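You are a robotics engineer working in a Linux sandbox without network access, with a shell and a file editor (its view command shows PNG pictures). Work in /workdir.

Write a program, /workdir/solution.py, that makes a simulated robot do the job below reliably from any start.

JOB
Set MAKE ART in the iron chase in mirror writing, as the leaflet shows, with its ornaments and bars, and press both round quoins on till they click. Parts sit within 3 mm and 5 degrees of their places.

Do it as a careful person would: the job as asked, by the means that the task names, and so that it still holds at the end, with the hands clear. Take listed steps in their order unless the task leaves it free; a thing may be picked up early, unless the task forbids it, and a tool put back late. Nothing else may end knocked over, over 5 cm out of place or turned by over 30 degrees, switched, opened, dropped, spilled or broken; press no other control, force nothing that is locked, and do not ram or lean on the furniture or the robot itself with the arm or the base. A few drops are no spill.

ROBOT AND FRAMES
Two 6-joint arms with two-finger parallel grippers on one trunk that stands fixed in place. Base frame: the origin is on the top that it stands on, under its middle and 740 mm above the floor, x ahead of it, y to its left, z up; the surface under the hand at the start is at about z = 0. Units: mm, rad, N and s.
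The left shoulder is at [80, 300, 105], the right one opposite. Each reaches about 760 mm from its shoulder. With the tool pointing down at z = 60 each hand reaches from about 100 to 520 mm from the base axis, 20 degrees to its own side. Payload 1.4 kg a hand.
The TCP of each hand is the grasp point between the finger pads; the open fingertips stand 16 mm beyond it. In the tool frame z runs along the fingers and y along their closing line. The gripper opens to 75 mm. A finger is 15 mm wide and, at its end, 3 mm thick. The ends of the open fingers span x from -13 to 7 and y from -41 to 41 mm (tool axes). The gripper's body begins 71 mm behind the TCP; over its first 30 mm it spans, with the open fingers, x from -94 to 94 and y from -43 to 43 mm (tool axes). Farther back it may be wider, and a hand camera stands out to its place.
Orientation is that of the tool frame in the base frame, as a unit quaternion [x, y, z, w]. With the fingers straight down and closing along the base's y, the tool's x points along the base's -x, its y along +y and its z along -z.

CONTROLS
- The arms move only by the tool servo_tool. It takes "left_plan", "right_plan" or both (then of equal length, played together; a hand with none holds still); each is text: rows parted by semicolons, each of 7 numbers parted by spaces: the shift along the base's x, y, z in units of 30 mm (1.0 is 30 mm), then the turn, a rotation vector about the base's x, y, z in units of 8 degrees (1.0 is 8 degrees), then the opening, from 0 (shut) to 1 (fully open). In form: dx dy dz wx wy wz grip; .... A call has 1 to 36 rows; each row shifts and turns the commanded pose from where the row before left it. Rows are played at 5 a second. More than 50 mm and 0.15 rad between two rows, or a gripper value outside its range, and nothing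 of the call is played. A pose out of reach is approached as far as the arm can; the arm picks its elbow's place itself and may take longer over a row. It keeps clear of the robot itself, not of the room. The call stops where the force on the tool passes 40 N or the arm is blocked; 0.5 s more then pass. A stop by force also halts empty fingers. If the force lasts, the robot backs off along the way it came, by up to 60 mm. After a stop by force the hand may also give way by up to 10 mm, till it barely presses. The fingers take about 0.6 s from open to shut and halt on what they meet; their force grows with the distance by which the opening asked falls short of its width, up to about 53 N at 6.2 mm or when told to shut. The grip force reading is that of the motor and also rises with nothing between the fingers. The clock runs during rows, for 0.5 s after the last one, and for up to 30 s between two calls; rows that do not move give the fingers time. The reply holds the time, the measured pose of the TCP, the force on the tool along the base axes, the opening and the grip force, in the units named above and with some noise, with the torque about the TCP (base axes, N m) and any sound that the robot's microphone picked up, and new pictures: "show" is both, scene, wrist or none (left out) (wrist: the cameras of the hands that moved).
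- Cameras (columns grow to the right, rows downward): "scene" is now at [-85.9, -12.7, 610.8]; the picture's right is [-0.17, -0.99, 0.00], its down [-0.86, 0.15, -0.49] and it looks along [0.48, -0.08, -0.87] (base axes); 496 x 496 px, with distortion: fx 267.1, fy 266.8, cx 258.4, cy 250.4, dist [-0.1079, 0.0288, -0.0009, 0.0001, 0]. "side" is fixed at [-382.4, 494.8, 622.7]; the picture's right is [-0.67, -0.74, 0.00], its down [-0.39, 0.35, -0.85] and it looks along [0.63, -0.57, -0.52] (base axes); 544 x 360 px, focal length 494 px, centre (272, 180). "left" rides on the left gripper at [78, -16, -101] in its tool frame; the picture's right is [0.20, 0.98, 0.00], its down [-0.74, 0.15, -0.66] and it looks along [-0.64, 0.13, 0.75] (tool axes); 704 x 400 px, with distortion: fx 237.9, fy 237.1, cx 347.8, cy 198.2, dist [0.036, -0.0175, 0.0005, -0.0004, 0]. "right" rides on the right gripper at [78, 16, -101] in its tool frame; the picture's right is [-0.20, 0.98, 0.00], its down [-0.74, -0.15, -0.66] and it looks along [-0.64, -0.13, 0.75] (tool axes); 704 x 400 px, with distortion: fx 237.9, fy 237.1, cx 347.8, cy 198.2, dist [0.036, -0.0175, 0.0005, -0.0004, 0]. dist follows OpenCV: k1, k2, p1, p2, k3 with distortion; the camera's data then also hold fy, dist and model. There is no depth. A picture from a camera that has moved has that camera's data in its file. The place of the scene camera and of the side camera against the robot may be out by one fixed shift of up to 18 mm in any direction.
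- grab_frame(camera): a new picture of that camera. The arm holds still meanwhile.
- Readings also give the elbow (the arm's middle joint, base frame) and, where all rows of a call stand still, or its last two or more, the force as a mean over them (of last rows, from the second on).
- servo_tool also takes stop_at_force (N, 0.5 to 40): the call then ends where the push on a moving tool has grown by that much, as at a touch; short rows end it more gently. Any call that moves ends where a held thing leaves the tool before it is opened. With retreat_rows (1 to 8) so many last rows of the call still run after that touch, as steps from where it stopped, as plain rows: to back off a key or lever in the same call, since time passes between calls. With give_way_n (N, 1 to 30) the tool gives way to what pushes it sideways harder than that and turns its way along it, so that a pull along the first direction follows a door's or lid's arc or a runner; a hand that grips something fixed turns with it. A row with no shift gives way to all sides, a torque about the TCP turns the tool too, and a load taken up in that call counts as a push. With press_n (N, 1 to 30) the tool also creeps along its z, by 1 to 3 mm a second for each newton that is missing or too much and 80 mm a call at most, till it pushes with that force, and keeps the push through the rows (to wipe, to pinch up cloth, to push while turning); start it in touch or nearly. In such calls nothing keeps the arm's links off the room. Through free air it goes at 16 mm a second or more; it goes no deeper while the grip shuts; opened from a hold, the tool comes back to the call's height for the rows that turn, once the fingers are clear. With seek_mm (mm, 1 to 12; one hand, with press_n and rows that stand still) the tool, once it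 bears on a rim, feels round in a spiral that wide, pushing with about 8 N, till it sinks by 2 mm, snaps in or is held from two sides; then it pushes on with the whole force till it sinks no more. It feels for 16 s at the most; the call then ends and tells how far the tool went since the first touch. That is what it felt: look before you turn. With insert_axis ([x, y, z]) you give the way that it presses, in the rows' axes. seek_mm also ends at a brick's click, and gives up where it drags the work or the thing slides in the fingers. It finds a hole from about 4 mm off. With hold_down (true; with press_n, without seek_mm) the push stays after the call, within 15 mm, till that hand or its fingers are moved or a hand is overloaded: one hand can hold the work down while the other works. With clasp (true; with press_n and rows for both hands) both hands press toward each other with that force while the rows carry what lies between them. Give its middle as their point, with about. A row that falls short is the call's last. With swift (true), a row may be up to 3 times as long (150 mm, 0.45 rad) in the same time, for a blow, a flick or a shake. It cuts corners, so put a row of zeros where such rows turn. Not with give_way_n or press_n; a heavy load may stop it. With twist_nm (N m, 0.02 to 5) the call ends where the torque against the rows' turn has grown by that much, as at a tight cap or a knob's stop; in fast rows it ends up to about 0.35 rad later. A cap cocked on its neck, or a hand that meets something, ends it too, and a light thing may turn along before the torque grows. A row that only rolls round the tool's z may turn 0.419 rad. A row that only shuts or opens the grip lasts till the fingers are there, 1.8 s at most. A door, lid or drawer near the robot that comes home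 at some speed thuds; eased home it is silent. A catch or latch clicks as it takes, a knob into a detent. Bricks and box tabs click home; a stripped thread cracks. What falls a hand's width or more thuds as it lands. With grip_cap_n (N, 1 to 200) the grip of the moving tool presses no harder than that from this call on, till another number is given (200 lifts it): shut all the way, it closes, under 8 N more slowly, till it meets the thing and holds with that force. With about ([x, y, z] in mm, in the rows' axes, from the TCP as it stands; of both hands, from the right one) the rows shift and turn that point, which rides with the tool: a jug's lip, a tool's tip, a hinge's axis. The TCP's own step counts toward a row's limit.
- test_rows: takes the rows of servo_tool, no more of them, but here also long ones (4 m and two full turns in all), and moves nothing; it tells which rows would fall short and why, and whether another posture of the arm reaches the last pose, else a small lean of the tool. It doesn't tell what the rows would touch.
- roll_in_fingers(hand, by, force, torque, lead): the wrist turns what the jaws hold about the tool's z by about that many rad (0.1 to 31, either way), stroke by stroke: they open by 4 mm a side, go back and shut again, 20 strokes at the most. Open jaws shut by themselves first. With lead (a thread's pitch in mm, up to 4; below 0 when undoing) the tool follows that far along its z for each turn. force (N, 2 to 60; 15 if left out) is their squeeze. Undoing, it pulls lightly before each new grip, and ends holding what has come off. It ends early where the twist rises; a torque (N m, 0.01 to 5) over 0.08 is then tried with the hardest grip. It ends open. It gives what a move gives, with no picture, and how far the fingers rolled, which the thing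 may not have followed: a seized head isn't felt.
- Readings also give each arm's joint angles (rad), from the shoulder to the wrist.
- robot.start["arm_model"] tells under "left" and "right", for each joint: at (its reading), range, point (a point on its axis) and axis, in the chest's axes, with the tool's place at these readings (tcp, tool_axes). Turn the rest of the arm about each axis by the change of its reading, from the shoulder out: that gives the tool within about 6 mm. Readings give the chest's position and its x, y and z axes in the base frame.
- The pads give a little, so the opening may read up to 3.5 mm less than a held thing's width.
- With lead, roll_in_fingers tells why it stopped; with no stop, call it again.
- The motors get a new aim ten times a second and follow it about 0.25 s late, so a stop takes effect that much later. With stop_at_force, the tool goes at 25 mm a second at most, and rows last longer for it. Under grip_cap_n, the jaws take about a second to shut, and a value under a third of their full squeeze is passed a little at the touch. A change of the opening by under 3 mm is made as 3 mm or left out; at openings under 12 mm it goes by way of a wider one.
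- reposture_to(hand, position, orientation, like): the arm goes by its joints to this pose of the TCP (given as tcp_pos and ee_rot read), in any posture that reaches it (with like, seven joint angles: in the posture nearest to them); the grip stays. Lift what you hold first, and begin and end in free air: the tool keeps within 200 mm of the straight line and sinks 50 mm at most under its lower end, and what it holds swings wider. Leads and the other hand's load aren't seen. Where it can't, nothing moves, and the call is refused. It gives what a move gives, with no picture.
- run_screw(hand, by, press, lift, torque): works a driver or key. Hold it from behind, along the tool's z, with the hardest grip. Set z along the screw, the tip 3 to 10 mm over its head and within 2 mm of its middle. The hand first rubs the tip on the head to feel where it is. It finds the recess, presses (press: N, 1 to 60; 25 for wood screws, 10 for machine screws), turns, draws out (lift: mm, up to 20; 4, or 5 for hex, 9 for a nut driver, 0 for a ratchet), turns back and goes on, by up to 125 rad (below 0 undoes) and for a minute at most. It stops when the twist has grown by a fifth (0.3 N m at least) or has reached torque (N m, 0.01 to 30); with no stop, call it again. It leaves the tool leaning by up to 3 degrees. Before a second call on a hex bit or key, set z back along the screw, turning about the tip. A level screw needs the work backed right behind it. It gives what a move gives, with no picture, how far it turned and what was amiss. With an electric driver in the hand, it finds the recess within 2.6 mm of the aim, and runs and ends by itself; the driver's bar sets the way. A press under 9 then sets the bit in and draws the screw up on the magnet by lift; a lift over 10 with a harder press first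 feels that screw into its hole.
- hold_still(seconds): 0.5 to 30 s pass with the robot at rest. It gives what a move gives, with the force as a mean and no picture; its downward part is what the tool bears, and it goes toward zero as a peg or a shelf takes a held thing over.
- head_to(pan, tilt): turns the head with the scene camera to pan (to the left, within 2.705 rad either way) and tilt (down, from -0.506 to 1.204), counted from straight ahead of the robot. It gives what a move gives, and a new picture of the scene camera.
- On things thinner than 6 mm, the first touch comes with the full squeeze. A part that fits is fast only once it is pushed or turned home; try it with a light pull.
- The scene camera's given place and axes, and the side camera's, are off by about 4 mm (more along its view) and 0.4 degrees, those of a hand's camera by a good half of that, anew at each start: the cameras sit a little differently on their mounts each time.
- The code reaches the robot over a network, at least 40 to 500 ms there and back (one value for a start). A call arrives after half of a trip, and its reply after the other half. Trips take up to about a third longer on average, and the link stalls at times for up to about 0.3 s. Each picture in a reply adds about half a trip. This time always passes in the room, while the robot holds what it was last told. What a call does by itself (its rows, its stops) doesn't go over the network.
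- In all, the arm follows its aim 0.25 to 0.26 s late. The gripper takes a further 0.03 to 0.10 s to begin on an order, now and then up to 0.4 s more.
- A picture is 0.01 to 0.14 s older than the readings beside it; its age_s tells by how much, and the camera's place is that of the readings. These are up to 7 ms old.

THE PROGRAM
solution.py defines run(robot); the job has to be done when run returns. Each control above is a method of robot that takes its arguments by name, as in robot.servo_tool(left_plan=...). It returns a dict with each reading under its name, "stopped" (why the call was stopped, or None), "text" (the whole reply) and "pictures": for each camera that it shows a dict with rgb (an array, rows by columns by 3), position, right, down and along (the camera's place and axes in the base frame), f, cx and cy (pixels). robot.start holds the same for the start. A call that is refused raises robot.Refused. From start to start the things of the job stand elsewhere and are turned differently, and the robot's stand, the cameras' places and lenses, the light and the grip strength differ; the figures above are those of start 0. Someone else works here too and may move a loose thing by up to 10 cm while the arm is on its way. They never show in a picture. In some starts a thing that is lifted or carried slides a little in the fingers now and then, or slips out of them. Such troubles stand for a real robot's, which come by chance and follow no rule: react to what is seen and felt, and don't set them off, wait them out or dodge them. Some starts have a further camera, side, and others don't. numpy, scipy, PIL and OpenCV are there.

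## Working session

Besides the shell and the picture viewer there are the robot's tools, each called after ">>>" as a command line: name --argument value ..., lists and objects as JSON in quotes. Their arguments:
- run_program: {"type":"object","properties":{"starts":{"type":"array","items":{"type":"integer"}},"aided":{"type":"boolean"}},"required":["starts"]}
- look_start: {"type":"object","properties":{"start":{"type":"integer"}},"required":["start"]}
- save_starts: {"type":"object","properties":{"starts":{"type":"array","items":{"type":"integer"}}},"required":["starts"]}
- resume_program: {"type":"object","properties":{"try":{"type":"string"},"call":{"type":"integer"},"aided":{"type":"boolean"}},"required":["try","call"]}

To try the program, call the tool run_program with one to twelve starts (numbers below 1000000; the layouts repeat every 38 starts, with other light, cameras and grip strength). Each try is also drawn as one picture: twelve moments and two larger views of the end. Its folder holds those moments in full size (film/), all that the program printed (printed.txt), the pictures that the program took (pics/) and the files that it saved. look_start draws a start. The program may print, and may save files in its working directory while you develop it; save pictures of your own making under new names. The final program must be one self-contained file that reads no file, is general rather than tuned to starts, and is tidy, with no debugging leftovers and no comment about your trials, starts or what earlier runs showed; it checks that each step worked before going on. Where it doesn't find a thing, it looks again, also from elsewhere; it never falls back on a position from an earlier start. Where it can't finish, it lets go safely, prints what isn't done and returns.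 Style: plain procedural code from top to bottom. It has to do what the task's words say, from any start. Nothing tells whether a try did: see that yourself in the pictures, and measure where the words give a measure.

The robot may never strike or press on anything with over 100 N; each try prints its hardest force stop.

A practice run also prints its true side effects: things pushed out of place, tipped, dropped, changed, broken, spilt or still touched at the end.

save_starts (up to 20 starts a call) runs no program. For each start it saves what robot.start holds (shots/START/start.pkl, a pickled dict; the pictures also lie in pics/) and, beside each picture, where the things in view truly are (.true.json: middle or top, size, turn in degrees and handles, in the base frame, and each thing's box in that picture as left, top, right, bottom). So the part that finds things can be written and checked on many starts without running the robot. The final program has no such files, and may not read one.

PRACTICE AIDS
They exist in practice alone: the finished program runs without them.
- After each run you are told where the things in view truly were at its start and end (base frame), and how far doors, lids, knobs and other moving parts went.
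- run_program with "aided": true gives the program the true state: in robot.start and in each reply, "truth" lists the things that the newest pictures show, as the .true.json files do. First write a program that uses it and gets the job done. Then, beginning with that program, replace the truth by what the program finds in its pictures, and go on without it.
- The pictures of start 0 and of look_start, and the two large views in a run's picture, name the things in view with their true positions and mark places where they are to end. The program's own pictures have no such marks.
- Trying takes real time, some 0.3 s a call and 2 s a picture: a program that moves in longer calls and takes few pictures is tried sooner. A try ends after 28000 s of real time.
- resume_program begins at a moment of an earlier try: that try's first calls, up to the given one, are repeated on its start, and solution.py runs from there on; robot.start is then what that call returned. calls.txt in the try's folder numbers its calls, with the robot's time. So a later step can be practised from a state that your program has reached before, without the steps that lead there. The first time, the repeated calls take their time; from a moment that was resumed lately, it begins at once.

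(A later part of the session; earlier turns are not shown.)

```bash
cd /workdir && cat src/60_look.py src/80_plan.py
```

```text
# ---------------------------------------------------------------- looking, and learning the arms' errors from it
# job.belief holds the offsets of both arms' joints, the error of the scene camera's pose, and x, y and turn of
# the chase; job.doubt is its covariance. Each look at the chase improves both.

SCENE, CHASE = slice(12, 18), slice(18, 21)
FIRST_DOUBT = np.r_[[.04, .015, .015, .04, .04, .04] * 2, [8, 8, 8, .006, .006, .006], [15, 15, .08]]
SLOP = spread_of(.6, .6, .6, .004, .004, .003)


def camera_pose(view, belief):
    if view.arm is None:
        return frame(rot(belief[SCENE][3:]) @ view.told[:3, :3], view.told[:3, 3] + belief[SCENE][:3])
    return fk(view.arm.hand, view.joints + belief[view.arm.slots]) @ view.arm.mount


def look(job, arm):
    reply = send(job, arm, [], still=1, show='wrist')
    view = view_of(reply['pictures'][arm.hand])
    view.arm, view.joints = arm, arm.q + arm.play
    view.pose = camera_pose(view, job.belief)
    mask_gripper(view, arm.mount, arm.opening + (0 if arm.load is None else 2))
    trace('look', job, arm, view, reply)  #D
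    return view


def scene_view(job, reply):
    view = view_of(reply['pictures']['scene'])
    view.arm, view.told = None, view.pose
    view.pose = camera_pose(view, job.belief)
    trace('look', job, None, view, reply)  #D
    return view


def find_mount(job, arm):
    """Measures where the hand's camera sits, from the fingers in its picture."""
    for opening in (75, 55, 65):
        set_opening(job, arm, opening)
        view = view_of(job.robot.grab_frame(camera=arm.hand)['pictures'][arm.hand])
        edges = finger_edges(arm.opening)
        fit = fit_edges(view, inv(arm.mount), spread_of(2.5, 2, 2.5, .002, .002, .002), lambda pose: edges)
        if fit.share > .7:
            arm.mount = inv(fit.pose)
            return
    raise GiveUp('the %s camera does not show its fingers' % arm.hand)


def belief_slopes(job, view, pose_for):
    """How the pose of a thing, as this camera sees it, changes with the belief."""
    seen = inv(camera_pose(view, job.belief)) @ pose_for(job.belief)
    steps = np.diag(FIRST_DOUBT * 1e-3)
    return np.stack([twist_between(seen, inv(camera_pose(view, job.belief + s)) @ pose_for(job.belief + s)) / s.sum()
                     for s in steps], 1)


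def covers_for(job, view, pose, without=None):
    """The parts that may hide a thing at that pose, as boxes in its frame."""
    covers = []
    for part in job.parts:
        if part is not without and (not part.held or view.arm is not None and part is view.arm.load):
            at = view.pose @ inv(view.arm.mount) @ part.in_hand if part.held else pose_of(job, part)
            if np.linalg.norm(at[:2, 3] - pose[:2, 3]) < 200:
                into, low, high = part_box(part.kind, inv(pose) @ at)
                covers.append((into, low - (.3, .3, 0), high + (.3, .3, 1.5)))
    return covers


def see_chase(job, view):
    """Measures the chase in a picture and learns from it. Tells whether it was there."""
    slopes = belief_slopes(job, view, lambda belief: flat(*belief[CHASE]))
    doubt = slopes @ job.doubt @ slopes.T + SLOP
    guess = flat(*job.belief[CHASE])
    fit = fit_thing(view, 'chase', guess, doubt, covers_for(job, view, job.chase))
    trace('fit', job, view, 'chase', fit, doubt)  #D
    if fit.share < (.55 if view.arm is None else .7) or fit.count < 35:
        return False
    gain = job.doubt @ slopes.T @ np.linalg.inv(doubt)
    job.belief = job.belief + gain @ fit.twist
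    job.doubt = job.doubt - gain @ (doubt - fit.doubt) @ gain.T
    seen = inv(view.pose) @ fit.pose
    view.pose = camera_pose(view, job.belief)
    job.chase = view.pose @ seen
    return True


def chase_may_have_moved(job, by):
    job.doubt[CHASE, CHASE] += spread_of(by, by, by / 120)


def keep_chase(job, view):
    """Measures the chase in a picture that has to show it."""
    if not see_chase(job, view):
        chase_may_have_moved(job, 6.)
        if not see_chase(job, view):
            job.chase_lost = True
            raise Setback('lost sight of the chase')


def reads_right(view, kind, pose):
    """Whether a block's face shows its own glyph the right way up, and no other glyph or turn fits it better."""
    if kind not in GLYPHS:
        return True
    half = SIZE[kind][0] / 2 - 1
    grid = np.stack(np.meshgrid(np.arange(-half, half + .1), np.arange(-20., 21), 22., indexing='ij'), -1)[:, :, 0]
    relief, seen = colour_at(view, apply(pose, grid), 'relief', 'seen')
    shown = seen > .99
    if shown.mean() < .55:
        return True
    likeness = {}
    for other in GLYPHS:
        for quarters in range(4):
            glyph = sample(SOFT_GLYPHS[other], ((grid @ rot([0, 0, quarters * np.pi / 2]))[..., :2] + 30) * 5)
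            likeness[other, quarters] = -np.corrcoef(glyph[shown], relief[shown])[0, 1] if glyph[shown].any() else 0
    trace('say', None, 'reads', kind, likeness[kind, 0], max(likeness.values()))  #D
    return likeness[kind, 0] > max(.55, max(likeness.values()) - .02)


def in_chase(job, point):
    return (np.abs(apply(inv(job.chase), point)[:2]) < INNER).all()


def level_at(job, arm, point):
    """How high the chase's floor or the table lies at a point, as this arm reckons. Its reckoning of the table is
    known from the blocks that it has picked."""
    if in_chase(job, point):
        return job.chase[2, 3] + FLOOR
    known = np.array(arm.levels).reshape(-1, 3)
    weights = 1 / (1.5 + (np.linalg.norm(known[:, :2] - point[:2], axis=1) / 80) ** 2)
    return weights @ known[:, 2] / (weights.sum() + .1)


def see_loose(job, view, part, within):
    """Measures a part that lies loose. Tells whether it was there."""
    guess = levelled(part.pose, level_at(job, view.arm, part.pose[:3, 3]))
    slopes = belief_slopes(job, view, lambda belief: guess)
    covers, fit = covers_for(job, view, guess, part) + chase_boxes(inv(guess) @ job.chase), None
    for upward in (3.5,) if part.kind in GLYPHS else (1.5, 5.):
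        if fit is None or fit.share < .8:
            doubt = slopes @ job.doubt @ slopes.T + spread_of(within, within, upward, .006, .006, within / 30)
            other = fit_thing(view, part.kind, guess, doubt, covers)
            trace('fit', job, view, part.kind, other, doubt)  #D
            fit = other if fit is None or other.share > fit.share + .1 else fit
    if fit.share < .55 or fit.count < 20 or not reads_right(view, part.kind, fit.pose):
        return False
    part.pose = fit.pose
    return True


def see_seated(job, view, part, within):
    """Measures a part that lies in the chase, which was measured in the same picture. Tells whether it was there,
    or gives None if too little of it could show."""
    guess = job.chase @ part.seat
    covers = covers_for(job, view, guess, part) + chase_boxes(inv(part.seat))[:4]
    upward = 1.5 if part.kind == 'quoin' else .25
    doubt = spread_of(within, within, upward, .003, .003, 1.2 * within / max(SIZE[part.kind]))
    fit = fit_thing(view, part.kind, guess, doubt, covers)
    trace('fit', job, view, part.kind, fit, doubt)  #D
    if fit.share < .5 or fit.count < 15:
        return None if fit.expected < 30 else False
    if not reads_right(view, part.kind, fit.pose):
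        return False
    part.seat = levelled(inv(job.chase) @ fit.pose, FLOOR)
    return True


def see_held(job, view, part):
    """Measures how a part sits between the fingers."""
    hand = view.pose @ inv(view.arm.mount)
    to_part = np.kron(np.eye(2), part.in_hand[:3, :3].T)
    for doubt in (spread_of(1.5, .4, 1.5, .01, .03, .01), spread_of(5, .4, 5, .01, .15, .01)):
        fit = fit_thing(view, part.kind, hand @ part.in_hand, to_part @ doubt @ to_part.T)
        trace('fit', job, view, part.kind, fit, doubt)  #D
        if fit.share > .55 and fit.count >= 15:
            part.in_hand = inv(hand) @ fit.pose
            return True
    return False


def look_pose(job, arm, point, height=130., turn=0., ahead=.36):
    """A pose from which the hand's camera sees a point well, or None. turn is counted from straight outward;
    ahead is the angle from the way of the fingers at which the camera has the point."""
    outward = np.arctan2(*(point[:2] - BASE[arm.hand][:2])[::-1])
    options = sorted((2.5 * abs(angle - ahead) + 2 * abs(lean) + abs(other) + abs(up) / 60, angle, lean, other, up)
                     for angle in (ahead, .18, .55) for lean in (0, .2, .4, .6, -.25, -.5) for up in (0, 50, -35, 100)
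                     for other in (0, -.5, .5, -1, 1, -1.5, 1.5))
    poses = []
    for _, angle, lean, other, up in options:
        pose = tool((0, 0, max(height + up, 60)), 0, lean)
        eye = apply(pose, MOUNT[arm.hand][1])
        poses.append(flat(*point[:2], outward + turn + other) @ shift(-eye[0] - eye[2] * np.tan(lean + angle), 0, 0) @ pose)
    balls, boxes = hand_balls(arm.hand, 75), obstacles(job, arm, point) + job.tins
    for pose, fits in zip(poses, reachable(job, arm, poses, .06)):
        if fits and clearance([pose], balls, boxes) > 15:
            return pose
    return None


def look_at(job, arm, point, **how):
    """Takes the hand to where it sees a point, and looks. Gives None if it can't get there."""
    rise(job, arm)
    pose = look_pose(job, arm, point, **how)
    return look(job, arm) if pose is not None and travel(job, arm, pose) else None


# ---------------------------------------------------------------- choosing grips

HOVER = 34.   # how far over a grip or a place the hand stops to look
TIP_HEIGHT = {'long bar': 3.5, 'side bar': 3.5, 'quoin': 8.}   # of the fingertips over a part's underside; blocks: 7
SHUT = finger_points(0)


def grips_for(kind):
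    """Ways to hold a part. pose is the tool's pose in the part's frame."""
    grips, count = [], 16 if kind == 'quoin' else 4 if kind in GLYPHS else 2
    for yaw in np.arange(count) * 2 * np.pi / count:
        length, width = SIZE[kind][:2] if abs(np.cos(yaw)) > .5 else SIZE[kind][1::-1]
        for lean in np.radians((0, 8, 16, 24, 32, 40, -10, -20, -30, -38)):
            places = (0, -22, 22, -34, 34, -46, 46) if length > 50 else (0,)
            if kind in GLYPHS and abs(lean) > .5:
                places = (0, np.sign(lean) * (8 - length / 2))
            for along in places:
                pose = flat(0, 0, yaw) @ tool((along, 0, 0), 0, lean) @ shift(1.5, 0, -8)
                pose = raised(pose, TIP_HEIGHT.get(kind, 7.) - apply(pose, SHUT)[:, 2].min())
                cost = (lean / .3) ** 2 * (1 if lean > 0 else 2) + (3.5 * along / length) ** 2
                grips.append(Record(pose=pose, width=width, cost=cost))
    return grips


def turns_of(kind):
    """The turns about the upright that leave a part as it was."""
    count = 16 if kind == 'quoin' else 2 if kind in HALF_TURN_ALIKE else 1
    return [flat(0, 0, 2 * np.pi * k / count) for k in range(count)]


def strain(job, arm, poses):
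    """A cost for working at each pose: nothing with room in all joints and far from earlier trouble, and
    infinite out of reach."""
    poses, offsets = np.array(poses), job.belief[arm.slots]
    joints, hovering = ik(arm.hand, poses), raised(poses, HOVER)
    room = np.minimum(joint_room(joints - offsets), joint_room(ik(arm.hand, hovering) - offsets))
    hovering[:, :2, 3] += 16 * np.c_[np.cos(joints[:, 0]), np.sin(joints[:, 0])]
    leeway, foot = np.minimum(room, joint_room(ik(arm.hand, hovering) - offsets)), foot_room(arm.hand, poses)
    cost = 3 * np.maximum(0, 1 - leeway / .3) ** 2 + 10 * np.maximum(0, 1 - foot / 18) ** 2
    for q in arm.troubles:
        cost += 6 * np.exp(-((joints - q) ** 2).sum(1) / .06)
    return np.where((room > .05) & (foot > -20), cost, np.inf)


def can_work_at(job, arm, goal, force=3.):
    """Whether the hand has a route to a pose, and the robot lets it stir there and bear down with a force."""
    q = ik(arm.hand, goal)
    around = [ik(arm.hand, shift(x, y, -5) @ goal) for x, y in ((6, 0), (0, 6), (-6, 0), (0, -6))]
    pressing = q + lead_for(arm.hand, q, (0, 0, 0), (0, 0, -force))
    if find_route(job, arm, raised(goal, HOVER), [q, *around, pressing]) is None:
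        trace('say', job, 'CANNOT work at', arm.hand, goal[:3, 3], q)  #D
        arm.troubles.append(q)
        return False
    return True


def room_on_way_down(pose, balls, boxes):
    return clearance([raised(pose, up) for up in (0, 6, 14, HOVER)], balls, boxes)


def opening_for(job, arm, part, grip, pose):
    """The widest useful opening with which the hand gets down to a part at that pose, or None."""
    goal = pose @ grip.pose
    boxes = obstacles(job, arm, goal[:3, 3], part)
    for extra, need in ((20, 6), (14, 4), (9, 2), (6, 1)):
        balls = hand_balls(arm.hand, grip.width + extra)
        if lowest(goal, balls[balls[:, 3] > 0]) > 6 and room_on_way_down(goal, balls, boxes) > need:
            return grip.width + extra
    return None


def drop_for(job, arm, part, in_hand, width, seat):
    """Where to set a part down, short of its seat, so that it and the fingers have room. Gives seat and room."""
    goal = job.chase @ seat @ inv(in_hand)
    boxes, hand = obstacles(job, arm, goal[:3, 3], part), hand_balls(arm.hand, width + 3)
    if part.kind == 'quoin':
        return seat, room_on_way_down(goal, hand, boxes)
    balls = np.vstack([hand, part_balls(part.kind, in_hand)])
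    boxes = [b for b in boxes if clearance([goal], balls, [b]) < 25]
    gaps = [(9.5, 11, 12.5) if axis == LENGTHWISE.get(part.kind) else (4, 5.5, 7, 8.5, 10, 12, 15) for axis in (0, 1)]
    offsets = np.array([(-x, -y, 0) for x in gaps[0] for y in gaps[1]])
    points = apply(goal, balls[:, :3]) + (offsets @ job.chase[:3, :3].T)[:, None]
    rooms = np.minimum(*[(distances(points + (0, 0, up), boxes) - balls[:, 3]).min(1) for up in (0, 9)])
    best = np.argmax(np.minimum(rooms, 4.5) + offsets.sum(1) / 10)
    return shift(*offsets[best]) @ seat, rooms[best]


def ways_to_pick(job, part):
    """The grips with which the arms can take a part from where it lies, cheapest first."""
    ways, grips, pose = [], grips_for(part.kind), pose_of(job, part)
    for arm in job.arms.values():
        for number, cost in enumerate(strain(job, arm, [pose @ grip.pose for grip in grips])):
            grip = grips[number]
            opening = opening_for(job, arm, part, grip, pose) if cost < np.inf else None
            if opening:
                ways.append(Record(arm=arm, grip=grip, number=number, opening=opening, seat=None, spot=None,
                                   cost=cost + grip.cost + (20 - opening + grip.width) ** 2 / 60
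                                   + .3 * (arm.hand != job.hand)))
    return sorted(ways, key=lambda way: way.cost)


def ways_to_set(job, part, seat):
    """The grips with which the arms can set a part in its seat, cheapest first."""
    ways, grips, rooms = [], grips_for(part.kind), {}
    for arm in job.arms.values():
        for turn in turns_of(part.kind):
            for number, cost in enumerate(strain(job, arm, [job.chase @ seat @ turn @ grip.pose for grip in grips])):
                grip = grips[number]
                key = arm.hand, np.rint(100 * turn @ grip.pose).astype(int).tobytes()
                if cost < np.inf and key not in rooms:
                    rooms[key] = drop_for(job, arm, part, inv(grip.pose), grip.width, seat @ turn)[1]
                if cost < np.inf and rooms[key] > 1:
                    ways.append(Record(arm=arm, grip=grip, number=number, seat=seat @ turn,
                                       cost=cost + max(0, 3 - rooms[key])))
    return sorted(ways, key=lambda way: way.cost + way.grip.cost)


def free_spots(job, part):
    """Poses on the table with room round them for a part."""
    clear = cv2.erode(table_top(job).astype(np.uint8), np.ones((15, 15), np.uint8)) > 0
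    points = GROUND[::3, ::3][(clear & job.bare)[::3, ::3]]
    points = points[(points[:, 0] > 100) & (points[:, 0] < 500) & (np.abs(points[:, 1]) < 480)]
    spots = np.array([flat(x, y, yaw) for x, y, _ in points for yaw in np.arange(12) * np.pi / 6]).reshape(-1, 4, 4)
    along = np.array([(k * (SIZE[part.kind][0] - 14) / 4, 0, 5, 1) for k in range(-2, 3)])
    points = np.einsum('pij,nj->pni', spots, along)[..., :3]
    return spots[distances(points, obstacles(job, without=part) + job.tins).min(1) > 48]


def plan_relay(job, part, picks, sets):
    """The cheapest way to lay a part on the table so that a second grip takes it to its seat, or None."""
    spots = free_spots(job, part)
    if not (len(spots) and picks and sets):
        return None
    picks, sets = picks[:16], sets[:16 * len(turns_of(part.kind)):len(turns_of(part.kind))]
    first = np.array([way.cost + strain(job, way.arm, spots @ way.grip.pose) for way in picks])
    second = np.array([way.cost + way.grip.cost + strain(job, way.arm, spots @ way.grip.pose) for way in sets])
    carried = sum(np.linalg.norm(spots[:, :2, 3] - T[:2, 3], axis=1) for T in (pose_of(job, part), job.chase))
    costs = first.min(0) + second.min(0) + carried / 500
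    for k in np.argsort(costs)[:min(200, np.isfinite(costs).sum())]:
        ways = picks[first[:, k].argmin()], sets[second[:, k].argmin()]
        if all(opening_for(job, way.arm, part, way.grip, spots[k]) == way.grip.width + 20 for way in ways):
            return Record(**dict(vars(ways[0]), spot=spots[k], cost=costs[k] + 2.5))
    return None


def plan_for(job, part, seat):
    """The cheapest way to get a part to its seat, with one grip or by way of the table, or None."""
    picks, sets = ways_to_pick(job, part), ways_to_set(job, part, seat)
    taking = {(way.arm.hand, way.number): way for way in picks}
    plans = [Record(**dict(vars(pick), seat=way.seat, cost=pick.cost + way.cost))
             for way in sets for pick in [taking.get((way.arm.hand, way.number))] if pick]
    if not plans or min(plan.cost for plan in plans) > 3.5 and not part.relayed:
        plans.append(plan_relay(job, part, picks, sets))
    return min(filter(None, plans), key=lambda plan: plan.cost, default=None)


def pushing_poses(part, axis):
    """Costs and poses of the shut fingers against a part, for a push along the chase's x (0) or y (1)."""
    way, size = np.eye(3)[axis], np.array(SIZE[part.kind], float)
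    own = int(abs(part.seat[axis, 1]) > .7)
    inward = np.sign(part.seat[axis, own]) * np.eye(3)[own]
    top, broad, options = FLOOR + size[2], size[1 - own], []
    for yaw, cost in ((90, 0), (-90, 0), (180, .5), (120, 1), (-120, 1), (150, 1.5), (-150, 1.5), (65, 2), (-65, 2)):
        for lean in (0, .15, .3, .45, -.2):
            for side in (0, .15, -.15, .3, -.3):
                pose = tool((0, 0, 0), axis * np.pi / 2 + np.radians(yaw), lean, side)
                pose = raised(pose, top - 11 - apply(pose, SHUT)[:, 2].min())
                points = apply(pose, SHUT)
                front = (points @ way)[points[:, 2] < top + .5].max()
                tip = points[points[:, 2] < top - 8]
                if front - (tip @ way).max() > 3.5:
                    continue
                touch = tip.mean(0) * (1 - way) * (1, 1, 0) + front * way
                for along in (0, 17, -17, 27, -27) if broad > 50 else (0, 3, -3, 6, -6):
                    face = apply(part.seat, np.eye(3)[1 - own] * along - inward * size[own] / 2) * (1, 1, 0)
                    options.append((cost + (lean / .25) ** 2 + (side / .15) ** 2 + 5 * abs(along) / broad,
                                    shift(*(face - touch)) @ pose))
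    return options


def plan_push(job, part, axis, gap):
    """An arm, a pose of its fingers against a part, and how far behind that they can come down; or None."""
    way, options, ranked = np.eye(3)[axis], pushing_poses(part, axis), []
    for arm in job.arms.values():
        costs = sum(strain(job, arm, [job.chase @ shift(*(way * by)) @ pose for _, pose in options])
                    for by in (-5, gap + 6))
        around = hand_balls(arm.hand, 0), obstacles(job, arm, pose_of(job, part)[:3, 3], part)
        ranked += [(cost + more / 2 + 1.5 * (arm.hand != job.hand), arm, pose, around)
                   for (cost, pose), more in zip(options, costs) if more < np.inf]
    for back, need in ((5, 2.5), (3.5, 1.2), (2.5, .3)):
        for _, arm, pose, around in sorted(ranked, key=lambda option: option[0]):
            if clearance([job.chase @ shift(*(way * gap)) @ pose], *around) > .4 * need and \
                    room_on_way_down(job.chase @ shift(*(way * -back)) @ pose, *around) > need:
                return arm, pose, back
    return None
```

```bash
cd /workdir && cat src/85_work.py src/87_quoin.py
```

```text
# ---------------------------------------------------------------- picking, placing and pushing

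def seat_of(number):
    return flat(*PLACES[number][1:], FLOOR)


def go_over(job, arm, goal, height=HOVER):
    rise(job, arm)
    if not travel(job, arm, raised(goal, height)):
        arm.troubles.append(ik(arm.hand, goal))
        raise Setback('the %s hand did not get through' % arm.hand)


def let_go(job, arm, opening):
    """Opens the fingers, which also ends a push, and lifts the hand off."""
    part, arm.load = arm.load, None
    part.held = False
    set_opening(job, arm, opening)
    rise(job, arm, 38)


def pick(job, part, plan):
    """Grips a part, lifts it and measures how it sits between the fingers."""
    arm, grip = use(job, plan.arm.hand), plan.grip
    arm.troubles.append(ik(arm.hand, part.pose @ grip.pose))
    rise(job, arm)
    set_opening(job, arm, plan.opening)
    go_over(job, arm, part.pose @ grip.pose)
    for within in (4., 2., 2.):
        before = part.pose
        view = look(job, arm)
        if not see_loose(job, view, part, within):
            lose(job, part, before)
        if part.kind == 'quoin':
            part.pose = part.pose @ flat(0, 0, yaw_of(inv(part.pose) @ before))
        goal = part.pose @ grip.pose
        if miss(job, arm, goal)[0] < 8:
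            break
        settle(job, arm, raised(goal, HOVER), 3., 5.)
    if part.kind in GLYPHS and not in_chase(job, part.pose[:3, 3]):
        arm.levels.append(part.pose[:3, 3])
    note_parts(job, view, part)
    if room_on_way_down(goal, balls_of(arm), obstacles(job, arm, goal[:3, 3], part)) < -1:
        raise Setback('something lies beside the %s' % part.kind)
    if not (settle(job, arm, above(arm, goal, 20), 1.5, 4.) and settle(job, arm, goal, 1.5)):
        job.lost_at = part.pose[:3, 3]
        raise Setback('the fingers met something beside the %s' % part.kind)
    off = twist_between(goal, tool_pose(job, arm)) * (1, 0, 1, 0, 1, 0)
    part.in_hand, part.width = inv(nudged(grip.pose, off)), grip.width
    set_opening(job, arm, 0)
    if abs(arm.opening + 1.5 - grip.width) > 3.5:
        set_opening(job, arm, plan.opening)
        lose(job, part, part.pose, 'the fingers did not close on the %s')
    arm.load, part.held, arm.troubles = part, True, arm.troubles[:-1]
    rise(job, arm)
    see_held(job, look(job, arm), part)


def lay_down(job, arm, spot):
    """Lays what the hand holds on the table."""
    part, spot = arm.load, raised(spot, level_at(job, arm, spot[:3, 3]))
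    go_over(job, arm, spot @ inv(part.in_hand))
    view = look(job, arm)
    see_held(job, view, part)
    note_parts(job, view)
    goal = spot @ inv(part.in_hand)
    if clearance([goal], balls_of(arm), obstacles(job, arm)) < 1:
        raise Setback('something lies where the %s was to go' % part.kind)
    settle(job, arm, above(arm, goal, 12), 3., 4.)
    creep(job, arm, raised(goal, -5))
    part.pose, part.relayed = levelled(tool_pose(job, arm) @ part.in_hand), True
    let_go(job, arm, part.width + 16)


def put_aside(job, arm):
    """Lays what the hand holds on the nearest free spot of the table."""
    part, spots = arm.load, free_spots(job, arm.load)
    if len(spots):
        goals = spots @ inv(part.in_hand)
        costs = strain(job, arm, goals) + np.linalg.norm(goals[:, :3, 3] - tool_pose(job, arm)[:3, 3], axis=1) / 200
        for k in np.argsort(costs)[:min(200, np.isfinite(costs).sum())]:
            if room_on_way_down(goals[k], hand_balls(arm.hand, part.width + 16), obstacles(job, arm)) > 6:
                return lay_down(job, arm, spots[k])
    raise GiveUp('there is no room to lay the %s down' % part.kind)


def aim_at(job, arm, seat):
    """Looks at the chase and at what the hand holds. Gives the tool's pose with the part at that seat."""
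    view = look(job, arm)
    keep_chase(job, view)
    see_held(job, view, arm.load)
    return job.chase @ seat @ inv(arm.load.in_hand)


def set_in(job, arm, seat):
    """Lowers a block or bar into the chase short of its seat, and slides it there as far as the fingers allow.
    A bar is not slid lengthwise, as its far end may be high enough to ride onto the wall."""
    part = arm.load
    drop, _ = drop_for(job, arm, part, part.in_hand, part.width, seat)
    go_over(job, arm, job.chase @ drop @ inv(part.in_hand))
    for _ in range(3):
        settle(job, arm, above(arm, aim_at(job, arm, drop), 25), 3., 4.)
        goal = aim_at(job, arm, drop)
        if settle(job, arm, above(arm, goal, 25), 1., 5.) and settle(job, arm, above(arm, goal, 1), 2., 2.):
            break
        rise(job, arm)
    else:
        arm.troubles.append(ik(arm.hand, goal))
        raise Setback('the %s does not go down into the chase' % part.kind)
    short = (seat - drop)[:3, 3] * (np.arange(3) != LENGTHWISE.get(part.kind))
    balls, boxes = hand_balls(arm.hand, part.width + 3), obstacles(job, arm, goal[:3, 3])
    for way in np.array([(1, 1, 0), (1, 0, 0), (0, 1, 0), (0, 0, 0)]) * (short > 0):
        end = job.chase @ shift(*(way * (short + 2))) @ drop @ inv(part.in_hand)
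        if clearance([end], balls, boxes) > .8:
            break
    for over, height in ((4, 1), (2, -3)) if way.any() else ((0, -3),):
        glide(job, arm, job.chase @ shift(*(way * (short + over) + (0, 0, height))) @ drop @ inv(part.in_hand), 4)
    trace('say', job, 'released', way, (inv(job.chase) @ tool_pose(job, arm) @ part.in_hand)[2] - (0, 0, 0, FLOOR))  #D
    part.seat = shift(*(way * short)) @ drop
    let_go(job, arm, part.width + 4)


def measure(job, part):
    """Measures a part in the chase. One that doesn't lie flat there is looked for anew."""
    arm, good_views = job.arms[job.hand], 0
    set_opening(job, arm, 75)
    for attempt, within in enumerate((2.5, 4., 6., 6.)):
        point = pose_of(job, part)[:3, 3]
        view = look_at(job, arm, point, height=70, turn=attempt - 2) if attempt or arm.parked else look(job, arm)
        if view is not None and see_chase(job, view):
            good_views += 1
            if see_seated(job, view, part, within):
                return
        chase_may_have_moved(job, 3.)
    if good_views:
        lose(job, part, pose_of(job, part))
    job.chase_lost = True
    raise Setback('lost sight of the chase')


def unseat(job, part):
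    """Counts a part in the chase as loose again, so that it is picked up anew."""
    part.pose, part.seat, part.place, part.pushes = pose_of(job, part), None, None, []
    raise Setback('the %s is not in its place' % part.kind)


def push(job, part, axis, gap):
    """Pushes a part with the shut fingers along the chase's x (0) or y (1) till it bears.
    Tells whether there was room to try."""
    plan, way = plan_push(job, part, axis, gap), np.eye(3)[axis]
    if plan is None:
        return False
    arm, pose, back = plan
    behind = shift(*(way * -back)) @ pose
    rise(job, use(job, arm.hand))
    arm.asked = 0.
    arm.troubles.append(ik(arm.hand, job.chase @ behind))
    go_over(job, arm, job.chase @ behind, 26)
    keep_chase(job, look(job, arm))
    if settle(job, arm, above(arm, job.chase @ behind, 17), 1.2, 4.) and settle(job, arm, job.chase @ behind, 2.):
        glide(job, arm, job.chase @ shift(*(way * (gap + 2))) @ pose, 4)
        bear(job, arm, TIP, 2.5 * job.chase[:3, axis])
        glide(job, arm, job.chase @ shift(*(way * (gap - 1 - back))) @ pose)
        part.seat, part.pushes = shift(*(way * gap)) @ part.seat, part.pushes + [axis]
        arm.troubles.pop()
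    rise(job, arm, 38)
    chase_may_have_moved(job, 1.)
    return True


def offset_of(part):
    """How far a part is short of its place along the chase's x and y, and how far it is turned."""
    seat = seat_of(part.place)
    skew = wrap(yaw_of(inv(seat) @ part.seat), 2 * np.pi / len(turns_of(part.kind)))
    return seat[:2, 3] - part.seat[:2, 3], 0. if part.kind == 'quoin' else skew


def tighten(job, part):
    """Pushes a part till it lies against its neighbours. A bar is pushed at least once each way, first lengthwise.
    What little play can't be pushed out is left to the pushes on the parts that follow."""
    for attempt in range(8):
        measure(job, part)
        gaps, skew = offset_of(part)
        trace('say', job, 'gaps', part.kind, gaps, np.degrees(skew))  #D
        play = gaps + abs(skew) * np.abs(part.seat[1::-1, :2]) @ SIZE[part.kind][:2] / 4
        urge = play + 3 * (abs(skew) > .06)
        if part.kind in LENGTHWISE:
            urge += [(axis not in part.pushes) * (30 if axis == LENGTHWISE[part.kind] else 3) for axis in (0, 1)]
        axes = [axis for axis in np.argsort(-urge) if urge[axis] > min(1.1 + .3 * attempt, 2.2) and attempt < 7]
        if not any(push(job, part, axis, max(0., gaps[axis])) for axis in axes):
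            break
    if play.max() > 6 or gaps.min() < -3 or abs(skew) > .15:
        unseat(job, part)
    part.seat, part.done = seat_of(part.place) if play.max() < 2.2 else part.seat, True


# ---------------------------------------------------------------- locking the form

# Where a quoin is aimed, try by try: toward its bar and along it.
AIMS = ((-.5, 0), (-.5, 0), (-1.3, 0), (-.5, 0), (-.5, 1.3), (-.5, -1.3), (.5, 0), (-.5, 0), (-2, 1.5), (-2, -1.5),
        (-.5, 0), (-.5, 0))
ENTRY = PIN_TOP - FLOOR - 2   # how high over its seat a quoin begins to take the pin


def line_up(job, arm, over):
    """Holds a quoin so that a turn of the shoulder alone takes it to a pose in the chase."""
    settle(job, arm, above(arm, aim_at(job, arm, over), 11), 3., 3.)
    for _ in range(4):
        slacken(job, arm)
        goal = aim_at(job, arm, over)
        for turns in range(4):
            here = true_joints(job, arm)
            if turns == 3 or np.abs(fine_joints(arm.hand, here, goal) - here)[WRIST[:2]].max() < .003:
                break
            creep(job, arm, goal, WRIST, ease_off=False)
        if turns == 0:
            break
    return goal


def press_held(job, arm, seat):
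    """Presses the held quoin down harder and harder while it is seen to be on its pin.
    Tells whether it is, and where it lies from its seat along the chase's axes."""
    for force, height in ((8, ENTRY), (26, ENTRY - 2.5), (33, ENTRY - 2.5)):
        aim_at(job, arm, seat)
        off = (inv(job.chase) @ tool_pose(job, arm) @ arm.load.in_hand - seat)[:3, 3]
        trace('say', job, 'quoin', force, off)  #D
        if not job.clicked and (off[2] > height or np.linalg.norm(off[:2]) > 4):
            return False, off
        if not job.clicked:
            bear(job, arm, arm.load.in_hand[:3, 3], (0, 0, -force))
        if job.clicked:
            break
    return True, off


def set_quoin(job, arm, seat):
    """Lowers a quoin, now here and now there, till it goes onto its pin, and presses it on."""
    part, job.clicked, drift = arm.load, False, np.zeros(2)
    bar, to_bar = ('side bar', np.eye(2)) if seat[0, 3] < -50 else ('long bar', np.eye(2)[::-1])
    go_over(job, arm, job.chase @ seat @ inv(part.in_hand))
    for aim in AIMS @ to_bar:
        trace('say', job, 'peck', aim, drift)  #D
        goal = line_up(job, arm, shift(*(aim - drift), ENTRY) @ seat)
        creep(job, arm, raised(goal, -ENTRY - 3), SHOULDER)
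        on_pin, off = press_held(job, arm, seat)
        if on_pin:
            let_go(job, arm, part.width + 10)
            part.seat, part.done = seat, job.clicked
            return
        drift = np.clip(drift + .5 * np.clip(off[:2] - aim, -3, 3), -3, 3)
        creep(job, arm, raised(goal, 11), SHOULDER)
    beside = max((other for other in job.parts if other.kind == bar and other.done), key=lambda other: other.place)
    beside.done, beside.pushes = False, [LENGTHWISE[bar]]
    arm.troubles.append(ik(arm.hand, goal))
    raise Setback('the quoin does not go onto its pin')


def press_quoin(job, part):
    """Presses with the shut fingers on top of a quoin that hasn't clicked yet."""
    measure(job, part)
    if np.linalg.norm(offset_of(part)[0]) > 4:
        unseat(job, part)
    job.clicked, part.seat = False, seat_of(part.place)
    top = apply(job.chase @ part.seat, (0, 0, SIZE['quoin'][2]))
    ways = [(3 * lean ** 2 + .1 * (arm.hand != job.hand) + strain(job, arm, [pose])[0], arm, pose)
            for arm in job.arms.values() for lean in (0, .2, .4, -.2) for yaw in np.arange(12) * np.pi / 6
            for pose in [tool(top, yaw, lean) @ shift(-2, 0, -16)]]
    for _, arm, pose in sorted(ways, key=lambda way: way[0])[:20]:
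        rise(job, use(job, arm.hand))
        arm.asked = 0.
        if can_work_at(job, arm, pose, 45):
            break
    over = inv(job.chase) @ pose
    arm.troubles.append(ik(arm.hand, pose))
    go_over(job, arm, pose, 20)
    keep_chase(job, look(job, arm))
    settle(job, arm, above(arm, job.chase @ over, 12), 1.5)
    creep(job, arm, job.chase @ raised(over, -4))
    for force in (33, 45):
        if not job.clicked:
            bear(job, arm, (2, 0, 16), (0, 0, -force))
    rise(job, arm)
    part.done = job.clicked
    if not part.done:
        raise Setback('the quoin does not click')
```

```bash
cd /workdir && cat src/70_find.py src/90_run.py
```

```text
# ---------------------------------------------------------------- finding the chase, the leaflet and the parts

GROUND = np.stack(np.meshgrid(np.arange(-200., 801, 10), np.arange(-850., 851, 10), 0., indexing='ij'), -1)[:, :, 0]
LEAFLET = frame(rot([np.radians(58), 0, 0]))   # the sheet's plane, from the middle of its lower edge
TOUCH = np.ones((3, 3), np.uint8)


def sort_colours(view):
    """Sorts a picture's pixels by their colour against the table's, the bluest of its large bright areas."""
    logs = np.log(cv2.GaussianBlur(view.rgb, (0, 0), .8) + 10)
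    some = logs[::4, ::4][view.free[::4, ::4] > 0]
    some = some[some[:, 1] > np.percentile(some[:, 1], 90) - .6]
    order = np.argsort(some[:, 2] - some[:, 0])
    logs -= np.median(some[order[int(.82 * len(order)):int(.96 * len(order))]], 0)
    light, warm, red = logs[..., 0], logs[..., 0] - logs[..., 2], logs[..., 0] - logs[..., 1]
    colours = {'table': (abs(warm) < .11) & (abs(red) < .1) & (light > -.8),
               'iron': (abs(warm - .23) < .12) & (abs(red - .13) < .07) & (light > -.8) & (light < .1),
               'paper': (abs(warm - .25) < .17) & ((red > .11) | (view.rgb[..., 0] > 240)) & (light > .05),
               'block': (warm > .5) & (red > .35 * warm) & (red < .51 * warm),
               'long bar': (warm > .65) & (red > .52 * warm) & (red < .68 * warm),
               'side bar': warm < -.35,
               'quoin': (warm > .8) & (red > .15 * warm) & (red < .34 * warm),
               'diamond': (warm > .7) & (red > .68 * warm),
               'tree': red < .3 * warm - .2,
               'relief': np.exp(light - np.maximum(0, red - .35)),
               'seen': np.ones_like(light)}
    view.colours = {name: (mask * view.free).astype(np.float32) for name, mask in colours.items()}


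def colour_at(view, points, *names):
    """How much of these colours the view shows at points of the base frame, given as rows and columns."""
    if not hasattr(view, 'colours'):
        sort_colours(view)
    uv = pixels(view, apply(inv(view.pose), points))
    return [sample(view.colours[name], uv) for name in names]


def search_flat(score, low, high):
    """The x, y and turn within a range that score best. score takes a stack of poses."""
    random = np.random.default_rng(1)
    tries, spread = random.uniform(low, high, (12000, 3)), np.array([20, 20, .12])
    for _ in range(8):
        poses = np.tile(np.eye(4), (len(tries), 1, 1))
        poses[:, :3, :3], poses[:, :2, 3] = Rotation.from_euler('z', tries[:, 2:]).as_matrix(), tries[:, :2]
        scores = np.concatenate([score(some) for some in np.array_split(poses, len(poses) // 1000)])
        best = tries[np.argsort(-scores)[:25]]
        tries, spread = np.vstack([best, np.repeat(best, 40, 0) + random.normal(size=(1000, 3)) * spread]), .65 * spread
    return best[0], scores.max()


def shown_share(views, poses, points, name):
    """For each pose, the share of its points that the views show in a colour."""
    placed = np.einsum('pij,nj->pni', poses[:, :3, :3], points) + poses[:, None, :3, 3]
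    return np.mean([colour_at(view, placed, name)[0].mean(1) for view in views], 0)


def find_chase(job, views):
    """Finds the chase in the scene camera's pictures, up to a half turn. Tells whether it did."""
    rim = outline(corners(OUTER[0] - 7, OUTER[1] - 7, WALL_TOP), 20)[:, :3]
    around = outline(corners(OUTER[0] + 14, OUTER[1] + 14, 4), 22)[:, :3]
    middle = outline(corners(45, 35, FLOOR), 40)[:, :3]
    place, score = search_flat(
        lambda poses: shown_share(views, poses, rim, 'iron') + shown_share(views, poses, around, 'table')
        - shown_share(views, poses, np.vstack([rim, middle]), 'table'), (50, -500, 0), (600, 500, np.pi))
    trace('say', job, 'chase found', place, score)  #D
    place[2] = job.belief[CHASE][2] + wrap(place[2] - job.belief[CHASE][2], np.pi)
    job.belief[CHASE], job.chase = place, flat(*place)
    job.doubt[CHASE], job.doubt[:, CHASE] = 0, 0
    job.doubt[CHASE, CHASE] = np.diag(FIRST_DOUBT[CHASE] ** 2)
    return score > .9 and any([see_chase(job, view) for view in views])


def pin_signs(view, chase):
    """How much more the view shows pins where this pose of the chase has them than where a half turn has."""
    signs = []
    for pose in (chase, chase @ flat(0, 0, np.pi)):
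        for (x, y), along in zip(PINS, ((0, 1, 0), (1, 0, 0))):
            points = np.array([[(x, y, z) + step * np.array(along) for z in (6, 9, 12, 15, 17)]
                               for step in np.arange(-14, 15, 2)])
            shade, seen = colour_at(view, apply(pose, points), 'relief', 'seen')
            shade = np.log(shade + .05)
            bump = np.abs(shade[4:-4] - (shade[:-8] + shade[8:]) / 2).mean(1)
            signs.append(bump[1:-1].max() if seen.min() > .99 else np.nan)
    return np.nansum(np.subtract(signs[:2], signs[2:]))


def find_leaflet(job, views):
    """Finds the leaflet, and notes it, the wall behind it and the strip with the tins as things in the way."""
    def sheet(x, y, step):
        return apply(LEAFLET, outline(corners(x, y, 0), step)[:, :3] + (0, 156, 0))

    edge, within, around = sheet(205, 151, 30), sheet(120, 70, 40), sheet(218, 164, 30)
    before = line((-200, -14, 0), (200, -14, 0), 25)[:, :3]
    place, score = search_flat(
        lambda poses: shown_share(views, poses, np.vstack([edge, within]), 'paper')
        - shown_share(views, poses, around, 'paper') - shown_share(views, poses, edge, 'table')
        + .4 * shown_share(views, poses, before, 'table'),
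        (200, -600, -2.7), (800, 600, -.45))
    trace('say', job, 'leaflet found', place, score)  #D
    if score < .55:
        return False
    pose = flat(*place)
    job.furniture = [box(pose @ LEAFLET, (-218, -10, -100), (218, 320, 6)), box(pose, (-2000, 205, 0), (2000, 900, 900))]
    job.tins = [box(pose, (-2000, 50, 0), (2000, 185, 58))]
    return True


def block_templates():
    """Each block's face at each turn, on a grid of 1.5 mm: kinds and turns, the face, and its bare wood."""
    grid = np.stack(np.meshgrid(*[np.arange(-19, 20) * 1.5] * 2, indexing='ij'), -1)
    names, faces, woods = [], [], []
    for kind, glyph in SOFT_GLYPHS.items():
        for yaw in np.arange(48) * np.pi / 24:
            local = grid @ rot([0, 0, yaw])[:2, :2]
            names.append((kind, yaw))
            faces.append((np.abs(local) < np.array(SIZE[kind][:2]) / 2 - .3).all(-1).ravel())
            woods.append(1 - sample(glyph, (local + 30) * 5).ravel())
    return names, np.array(faces, np.float32), np.array(woods, np.float32)


TEMPLATES = block_templates()


def read_block(view, near):
    """The kind, pose and merit of the block that fits best about a point of its underside."""
    names, faces, woods = TEMPLATES
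    grid = np.stack(np.meshgrid(*[np.arange(-33, 34) * 1.5] * 2, 22., indexing='ij'), -1)[:, :, 0] + near
    relief, table, seen, red, green = [
        np.lib.stride_tricks.sliding_window_view(image, (39, 39)).reshape(29 * 29, -1)
        for image in colour_at(view, grid, 'relief', 'table', 'seen', 'diamond', 'tree')]
    weights = faces / faces.sum(1, keepdims=True)
    pattern = woods - (weights * woods).sum(1, keepdims=True)
    pattern /= np.sqrt((weights * pattern ** 2).sum(1, keepdims=True))
    spread = np.sqrt(np.maximum(relief ** 2 @ weights.T - (relief @ weights.T) ** 2, .01))
    merit = relief @ (weights * pattern).T / spread - (table + 3 * (1 - seen)) @ weights.T
    for kind, colour in (('diamond', red), ('tree', green)):
        wanted = np.array([name[0] == kind for name in names])
        shown = np.minimum(colour @ weights.T / .08, 1)
        merit -= .3 * np.abs(shown - wanted)
    at, which = np.unravel_index(merit.argmax(), merit.shape)
    x, y = near[:2] + 1.5 * (np.array(divmod(at, 29)) - 14)
    return names[which][0], flat(x, y, names[which][1], near[2]), merit.max()


def sightings(view, level=0.):
    """The kind, rough pose and merit of each part that a hand's camera shows well, lying at that level."""
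    grid = np.stack(np.meshgrid(*[np.arange(-110, 111) * 3.] * 2, 0., indexing='ij'), -1)[:, :, 0]
    steep = np.linalg.norm(grid, axis=2) < 1.6 * (view.pose[2, 3] - level)
    grid += (*view.pose[:2, 3], level)
    wood = cv2.GaussianBlur(colour_at(view, grid + (0, 0, 16), 'block')[0], (0, 0), 4)
    peaks = (wood > .15) & (wood == cv2.dilate(wood, np.ones((9, 9)))) & steep & (cv2.blur(wood, (41, 41)) < .45)
    found = [read_block(view, near) for near in grid[peaks]]
    for kind in ('long bar', 'side bar', 'quoin'):
        mask = (colour_at(view, grid + (0, 0, .65 * SIZE[kind][2]), kind)[0] > .5).astype(np.uint8)
        count, labels = cv2.connectedComponents(cv2.morphologyEx(mask, cv2.MORPH_CLOSE, TOUCH))
        for points in (grid[labels == k] for k in range(1, count) if steep[labels == k].mean() > .5):
            _, sizes, axes = np.linalg.svd(points[:, :2] - points[:, :2].mean(0), full_matrices=False)
            length, width = np.resize(sizes, 2) * np.sqrt(12 / len(points))
            if abs(length - SIZE[kind][0]) < 17 and 8 < width < 36:
                found.append((kind, flat(*points[:, :2].mean(0), np.arctan2(*axes[0, ::-1]), level), .8))
    return sorted((sighting for sighting in found if sighting[2] > .67), key=lambda sighting: -sighting[2])


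def new_part(kind, pose):
    """seat is its pose in the chase once it lies there, and place the number of its place in the form."""
    return Record(kind=kind, pose=pose, seat=None, place=None, held=False, relayed=False, done=False, merit=0.,
                  pushes=[])


def loose_parts(job, kind=None):
    return [part for part in job.parts if part.seat is None and not part.held and kind in (None, part.kind)]


def note_ground(job, view):
    job.bare |= colour_at(view, GROUND, 'table')[0] > .9


def table_top(job):
    """Which points of the ground lie on the table."""
    bare = cv2.morphologyEx(job.bare.astype(np.uint8), cv2.MORPH_OPEN, np.ones((5, 5), np.uint8))
    return cv2.fillConvexPoly(np.zeros_like(bare), cv2.convexHull(cv2.findNonZero(bare)), 1) > 0


def note_parts(job, view, without=None):
    """Adds the loose parts that a hand's camera shows to those that are known."""
    note_ground(job, view)
    for kind, pose, merit in sightings(view):
        known = job.parts
        twins = [part for part in known
                 if not part.held and np.linalg.norm(pose_of(job, part)[:2, 3] - pose[:2, 3]) < 22]
        if hidden(view.pose[:3, 3], pose[None, :3, 3], job.furniture)[0] or any(
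                part is without or part.seat is not None or part.merit >= merit and part.kind != kind for part in twins):
            continue
        job.parts = [other for other in known if not any(other is twin for twin in twins)]
        guesses = [new_part(kind, pose @ flat(0, 0, turn)) for turn in ((0, np.pi) if kind in GLYPHS else (0,))]
        seen = next((guess for guess in guesses if see_loose(job, view, guess, 4.)), None)
        if seen is None:
            job.parts = known
            continue
        part = next((twin for twin in twins if twin.kind == kind), seen)
        turn = min(turns_of(kind), key=lambda turn: abs(yaw_of(inv(part.pose) @ seen.pose @ turn)))
        part.pose, part.merit = seen.pose @ turn, max(merit, part.merit)
        job.parts.append(part)


def scene_views(job, pans):
    return [scene_view(job, job.robot.head_to(pan=float(pan), tilt=1.1)) for pan in pans]


def survey(job, found):
    """Takes pictures with the scene camera, in more and more directions, till found(job, views) holds."""
    pan = job.robot.start['head pan, tilt'][0]
    for pans in ((pan,), (pan + .35, pan - .35), (.7, 0, -.7)):
        views = scene_views(job, pans)
        if found(job, views):
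            return views
    raise GiveUp('the scene camera does not show the chase or the leaflet')


def find_chase_again(job):
    for arm in job.arms.values():
        park(job, arm)
    survey(job, find_chase)
    job.chase_lost = False


def calibrate(job, hand):
    """Looks at the chase from several sides, which shows the offsets of the arm's joints. Gives the good views."""
    sights = []
    for x, y, height, turn in ((0, 0, 150, 0), (0, 0, 90, 1.1), (0, 0, 90, -1.1), (-60, 0, 70, 0), (0, 60, 120, .5),
                               (0, -60, 70, -.5), (40, 0, 130, 0), (-40, 40, 160, -.8), (-40, -40, 160, .8)):
        view = look_at(job, use(job, hand), job.chase[:3, 3] + (x, y, 0), height=height, turn=turn)
        if view is not None and see_chase(job, view):
            sights.append((view, job.chase))
        elif view is not None:
            find_chase_again(job)
        if len(sights) == 5:
            break
    return sights


def lacking(job):
    """The kinds of which fewer parts are known than the form needs."""
    kinds = [place[0] for place in PLACES]
    return [kind for kind in SIZE if sum(part.kind == kind for part in job.parts) < kinds.count(kind)]


def search_table(job, turn):
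    """Looks for the parts that are lacking: first where the scene camera shows colour, then where it shows nothing.
    turn is the side from which the hands look."""
    for arm in job.arms.values():
        park(job, arm)
    job.bare[:] = False
    interest = np.ones(job.bare.shape, np.float32)
    for view in scene_views(job, (.7, -.7, 0)):
        note_ground(job, view)
        coloured = sum(colour_at(view, GROUND + (0, 0, 12), 'block', 'long bar', 'side bar', 'quoin'))
        behind = hidden(view.pose[:3, 3], GROUND.reshape(-1, 3), job.furniture).reshape(coloured.shape)
        interest = np.maximum(interest, 300 * coloured * ~behind * (cv2.blur(coloured, (11, 11)) < .4))
    nearness = {hand: np.linalg.norm(GROUND[..., :2] - BASE[hand][:2], axis=2) for hand in HANDS}
    interest *= table_top(job) & (np.minimum(*nearness.values()) < 680) & (GROUND[..., 0] > -50)
    for _ in range(40):
        interest[job.bare & (interest <= 1) | (distances(GROUND + (0, 0, 8), obstacles(job)) < 16)] = 0
        dense = cv2.GaussianBlur(interest, (0, 0), 3.5)
        if not lacking(job) or dense.max() < .12:
            return
        cell = np.unravel_index(np.argmax(dense * (1 + 3 * (nearness[job.hand] < 420))), dense.shape)
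        point = GROUND[cell]
        for hand in sorted(HANDS, key=lambda hand: nearness[hand][cell] - 60 * (hand == job.hand)):
            if look_pose(job, job.arms[hand], point, turn=turn) is not None:
                view = look_at(job, use(job, hand), point, turn=turn)
                if view is not None:
                    note_parts(job, view)
                    break
        interest[np.linalg.norm(GROUND - point, axis=2) < 50] = 0


# ---------------------------------------------------------------- the job

def get_bearings(job):
    """Folds the arms in, finds the leaflet and the chase, and learns the arms' errors."""
    if job.furniture: return  #D
    if not find_leaflet(job, [scene_view(job, job.robot.start)]):
        for arm in job.arms.values():
            glide(job, arm, folded(arm, arm.q[0]), 20)
        survey(job, find_leaflet)
    for arm in job.arms.values():
        park(job, arm)
        find_mount(job, arm)
    views = survey(job, lambda job, views: find_chase(job, views) and find_leaflet(job, views))
    sights = [(view, job.chase) for view in views]
    for hand in sorted(HANDS, key=lambda hand: -np.linalg.norm(BASE[hand] - job.chase[:3, 3])):
        sights += calibrate(job, hand)
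    signs = [pin_signs(view, chase) for view, chase in sights]
    trace('say', job, 'pins', np.array(signs), 'belief', job.belief[:12] * 1e3, job.belief[12:])  #D
    if sum(signs) < 0:
        job.belief[CHASE] += (0, 0, np.pi)
        job.chase = job.chase @ flat(0, 0, np.pi)
    for view in views:
        view.pose = camera_pose(view, job.belief)
    find_leaflet(job, views)


def choose(job, number):
    """The part for a place, with the cheapest plan for it that the robot allows."""
    kind = PLACES[number][0]
    for _ in range(20):
        plans = [(part, plan_for(job, part, seat_of(number))) for part in loose_parts(job, kind)]
        if not any(plan for _, plan in plans):
            break
        part, plan = min(((part, plan) for part, plan in plans if plan), key=lambda pair: pair[1].cost)
        arm, end = use(job, plan.arm.hand), job.chase @ plan.seat if plan.spot is None else plan.spot
        rise(job, arm)
        if can_work_at(job, arm, part.pose @ plan.grip.pose) and \
                can_work_at(job, arm, end @ plan.grip.pose, 33 if kind == 'quoin' and plan.spot is None else 3):
            return part, plan
    if not loose_parts(job, kind):
        raise GiveUp('no %s is to be seen' % kind)
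    lose(job, loose_parts(job, kind)[0], loose_parts(job, kind)[0].pose, 'found no way to take the %s')


def fetch(job, number):
    """Takes a part to the place with that number, or on the table to where a second grip can."""
    kind = PLACES[number][0]
    for turn in (0, .9, -.9):
        if not loose_parts(job, kind):
            search_table(job, turn)
    part, plan = choose(job, number)
    trace('say', job, 'PLAN', kind, plan.arm.hand, plan.grip.cost, plan.grip.width, plan.opening, plan.cost, None if plan.spot is None else plan.spot[:2, 3])  #D
    pick(job, part, plan)
    if plan.spot is not None:
        lay_down(job, plan.arm, plan.spot)
    else:
        (set_quoin if kind == 'quoin' else set_in)(job, plan.arm, plan.seat)
        part.place = number


def recover(job):
    """Frees the hand and looks where the trouble was."""
    arm = job.arms[job.hand]
    rise(job, arm)
    if job.chase_lost:
        find_chase_again(job)
    if arm.load is not None:
        put_aside(job, arm)
    set_opening(job, arm, 75)
    if job.lost_at is not None:
        view, job.lost_at = look_at(job, arm, job.lost_at), None
        if view is not None:
            note_parts(job, view)


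def check_form(job):
    """Looks at the locked form from several sides. A part that is off its place counts as not done."""
    arm, seated = job.arms[job.hand], [part for part in job.parts if part.done and part.kind != 'quoin']
    offsets = {part.place: [] for part in seated}
    set_opening(job, arm, 75)
    for x, y, turn in ((-20, 20, -.8), (20, 20, .8), (-40, 0, .8), (40, 0, -.8)):
        view = look_at(job, arm, apply(job.chase, (x, y, 0)), height=95, turn=turn, ahead=.5)
        chase_may_have_moved(job, 3.)
        if view is not None and see_chase(job, view):
            for part in seated:
                there = see_seated(job, view, part, 1.5)
                if there is not None:
                    offsets[part.place].append(np.hstack(offset_of(part)) if there else np.full(3, np.inf))
                part.seat = seat_of(part.place)
    for part in seated:
        if len(offsets[part.place]) > 1:
            x, y, skew = np.percentile(np.abs(offsets[part.place]), 50, axis=0, method='lower')
            trace('say', job, 'check', part.kind, len(offsets[part.place]), np.array([x, y, np.degrees(skew)]))  #D
            part.done = np.hypot(x, y) < 2.7 and skew < .08


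def open_places(job):
    filled = [part.place for part in job.parts if part.done]
    return [number for number in range(len(PLACES)) if number not in filled]


def next_step(job):
    """Works on the first open place in the leaflet's order."""
    number = open_places(job)[0]
    trace('state', job, number, PLACES[number][0])  #D
    part = next((part for part in job.parts if part.place == number), None)
    if part is None:
        fetch(job, number)
    elif part.kind == 'quoin':
        press_quoin(job, part)
    else:
        tighten(job, part)


def set_form(job):
    """Fills the places and checks the form; after a setback it looks anew and goes on."""
    setbacks, shaken = 0, False
    while open_places(job):
        try:
            (recover if shaken else next_step)(job)
            shaken = False
            if not open_places(job):
                check_form(job)
                setbacks += 8
        except (Setback, job.robot.Refused) as trouble:
            print('Trying again:', trouble)
            trace('say', job, 'SETBACK', trouble)  #D
            setbacks, shaken = setbacks + 1, True
        if setbacks > 24 and open_places(job):
            raise GiveUp('too many setbacks')


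def stand_back(job):
    """Lays down what is still held, and takes the hands away."""
    for arm in sorted(job.arms.values(), key=lambda arm: arm.hand != job.hand):
        for step in (put_aside, park) if arm.load is not None else (park,):
            try:
                step(job, arm)
            except (Setback, GiveUp, job.robot.Refused) as trouble:
                print('While clearing the hands:', trouble)
                if arm.load is not None:
                    glide(job, arm, raised(tool_pose(job, arm), -lowest(tool_pose(job, arm), balls_of(arm))))
                    let_go(job, arm, arm.load.width + 10)


def new_job(robot):
    return Record(robot=robot, arms={hand: new_arm(hand, robot.start) for hand in HANDS}, hand='left',
                  belief=np.zeros(21), doubt=np.diag(FIRST_DOUBT ** 2), chase=np.eye(4), parts=[], furniture=[],
                  tins=[], bare=np.zeros(GROUND.shape[:2], bool), lost_at=None, chase_lost=False, clicked=False)


def run(robot):
    robot = Spy(robot)  #D
    job = new_job(robot)
    job = resumed(job)  #D
    try:
        get_bearings(job)
        set_form(job)
    except (GiveUp, robot.Refused) as trouble:
        print('Stopped:', trouble)
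    trace('state', job, 'end')  #D
    stand_back(job)
    for number in open_places(job):
        print('Not done: the %s of place %d' % (PLACES[number][0], number + 1))
    if not open_places(job):
        print('The form is set and both quoins have clicked.')
    trace('end', job)  #D
```

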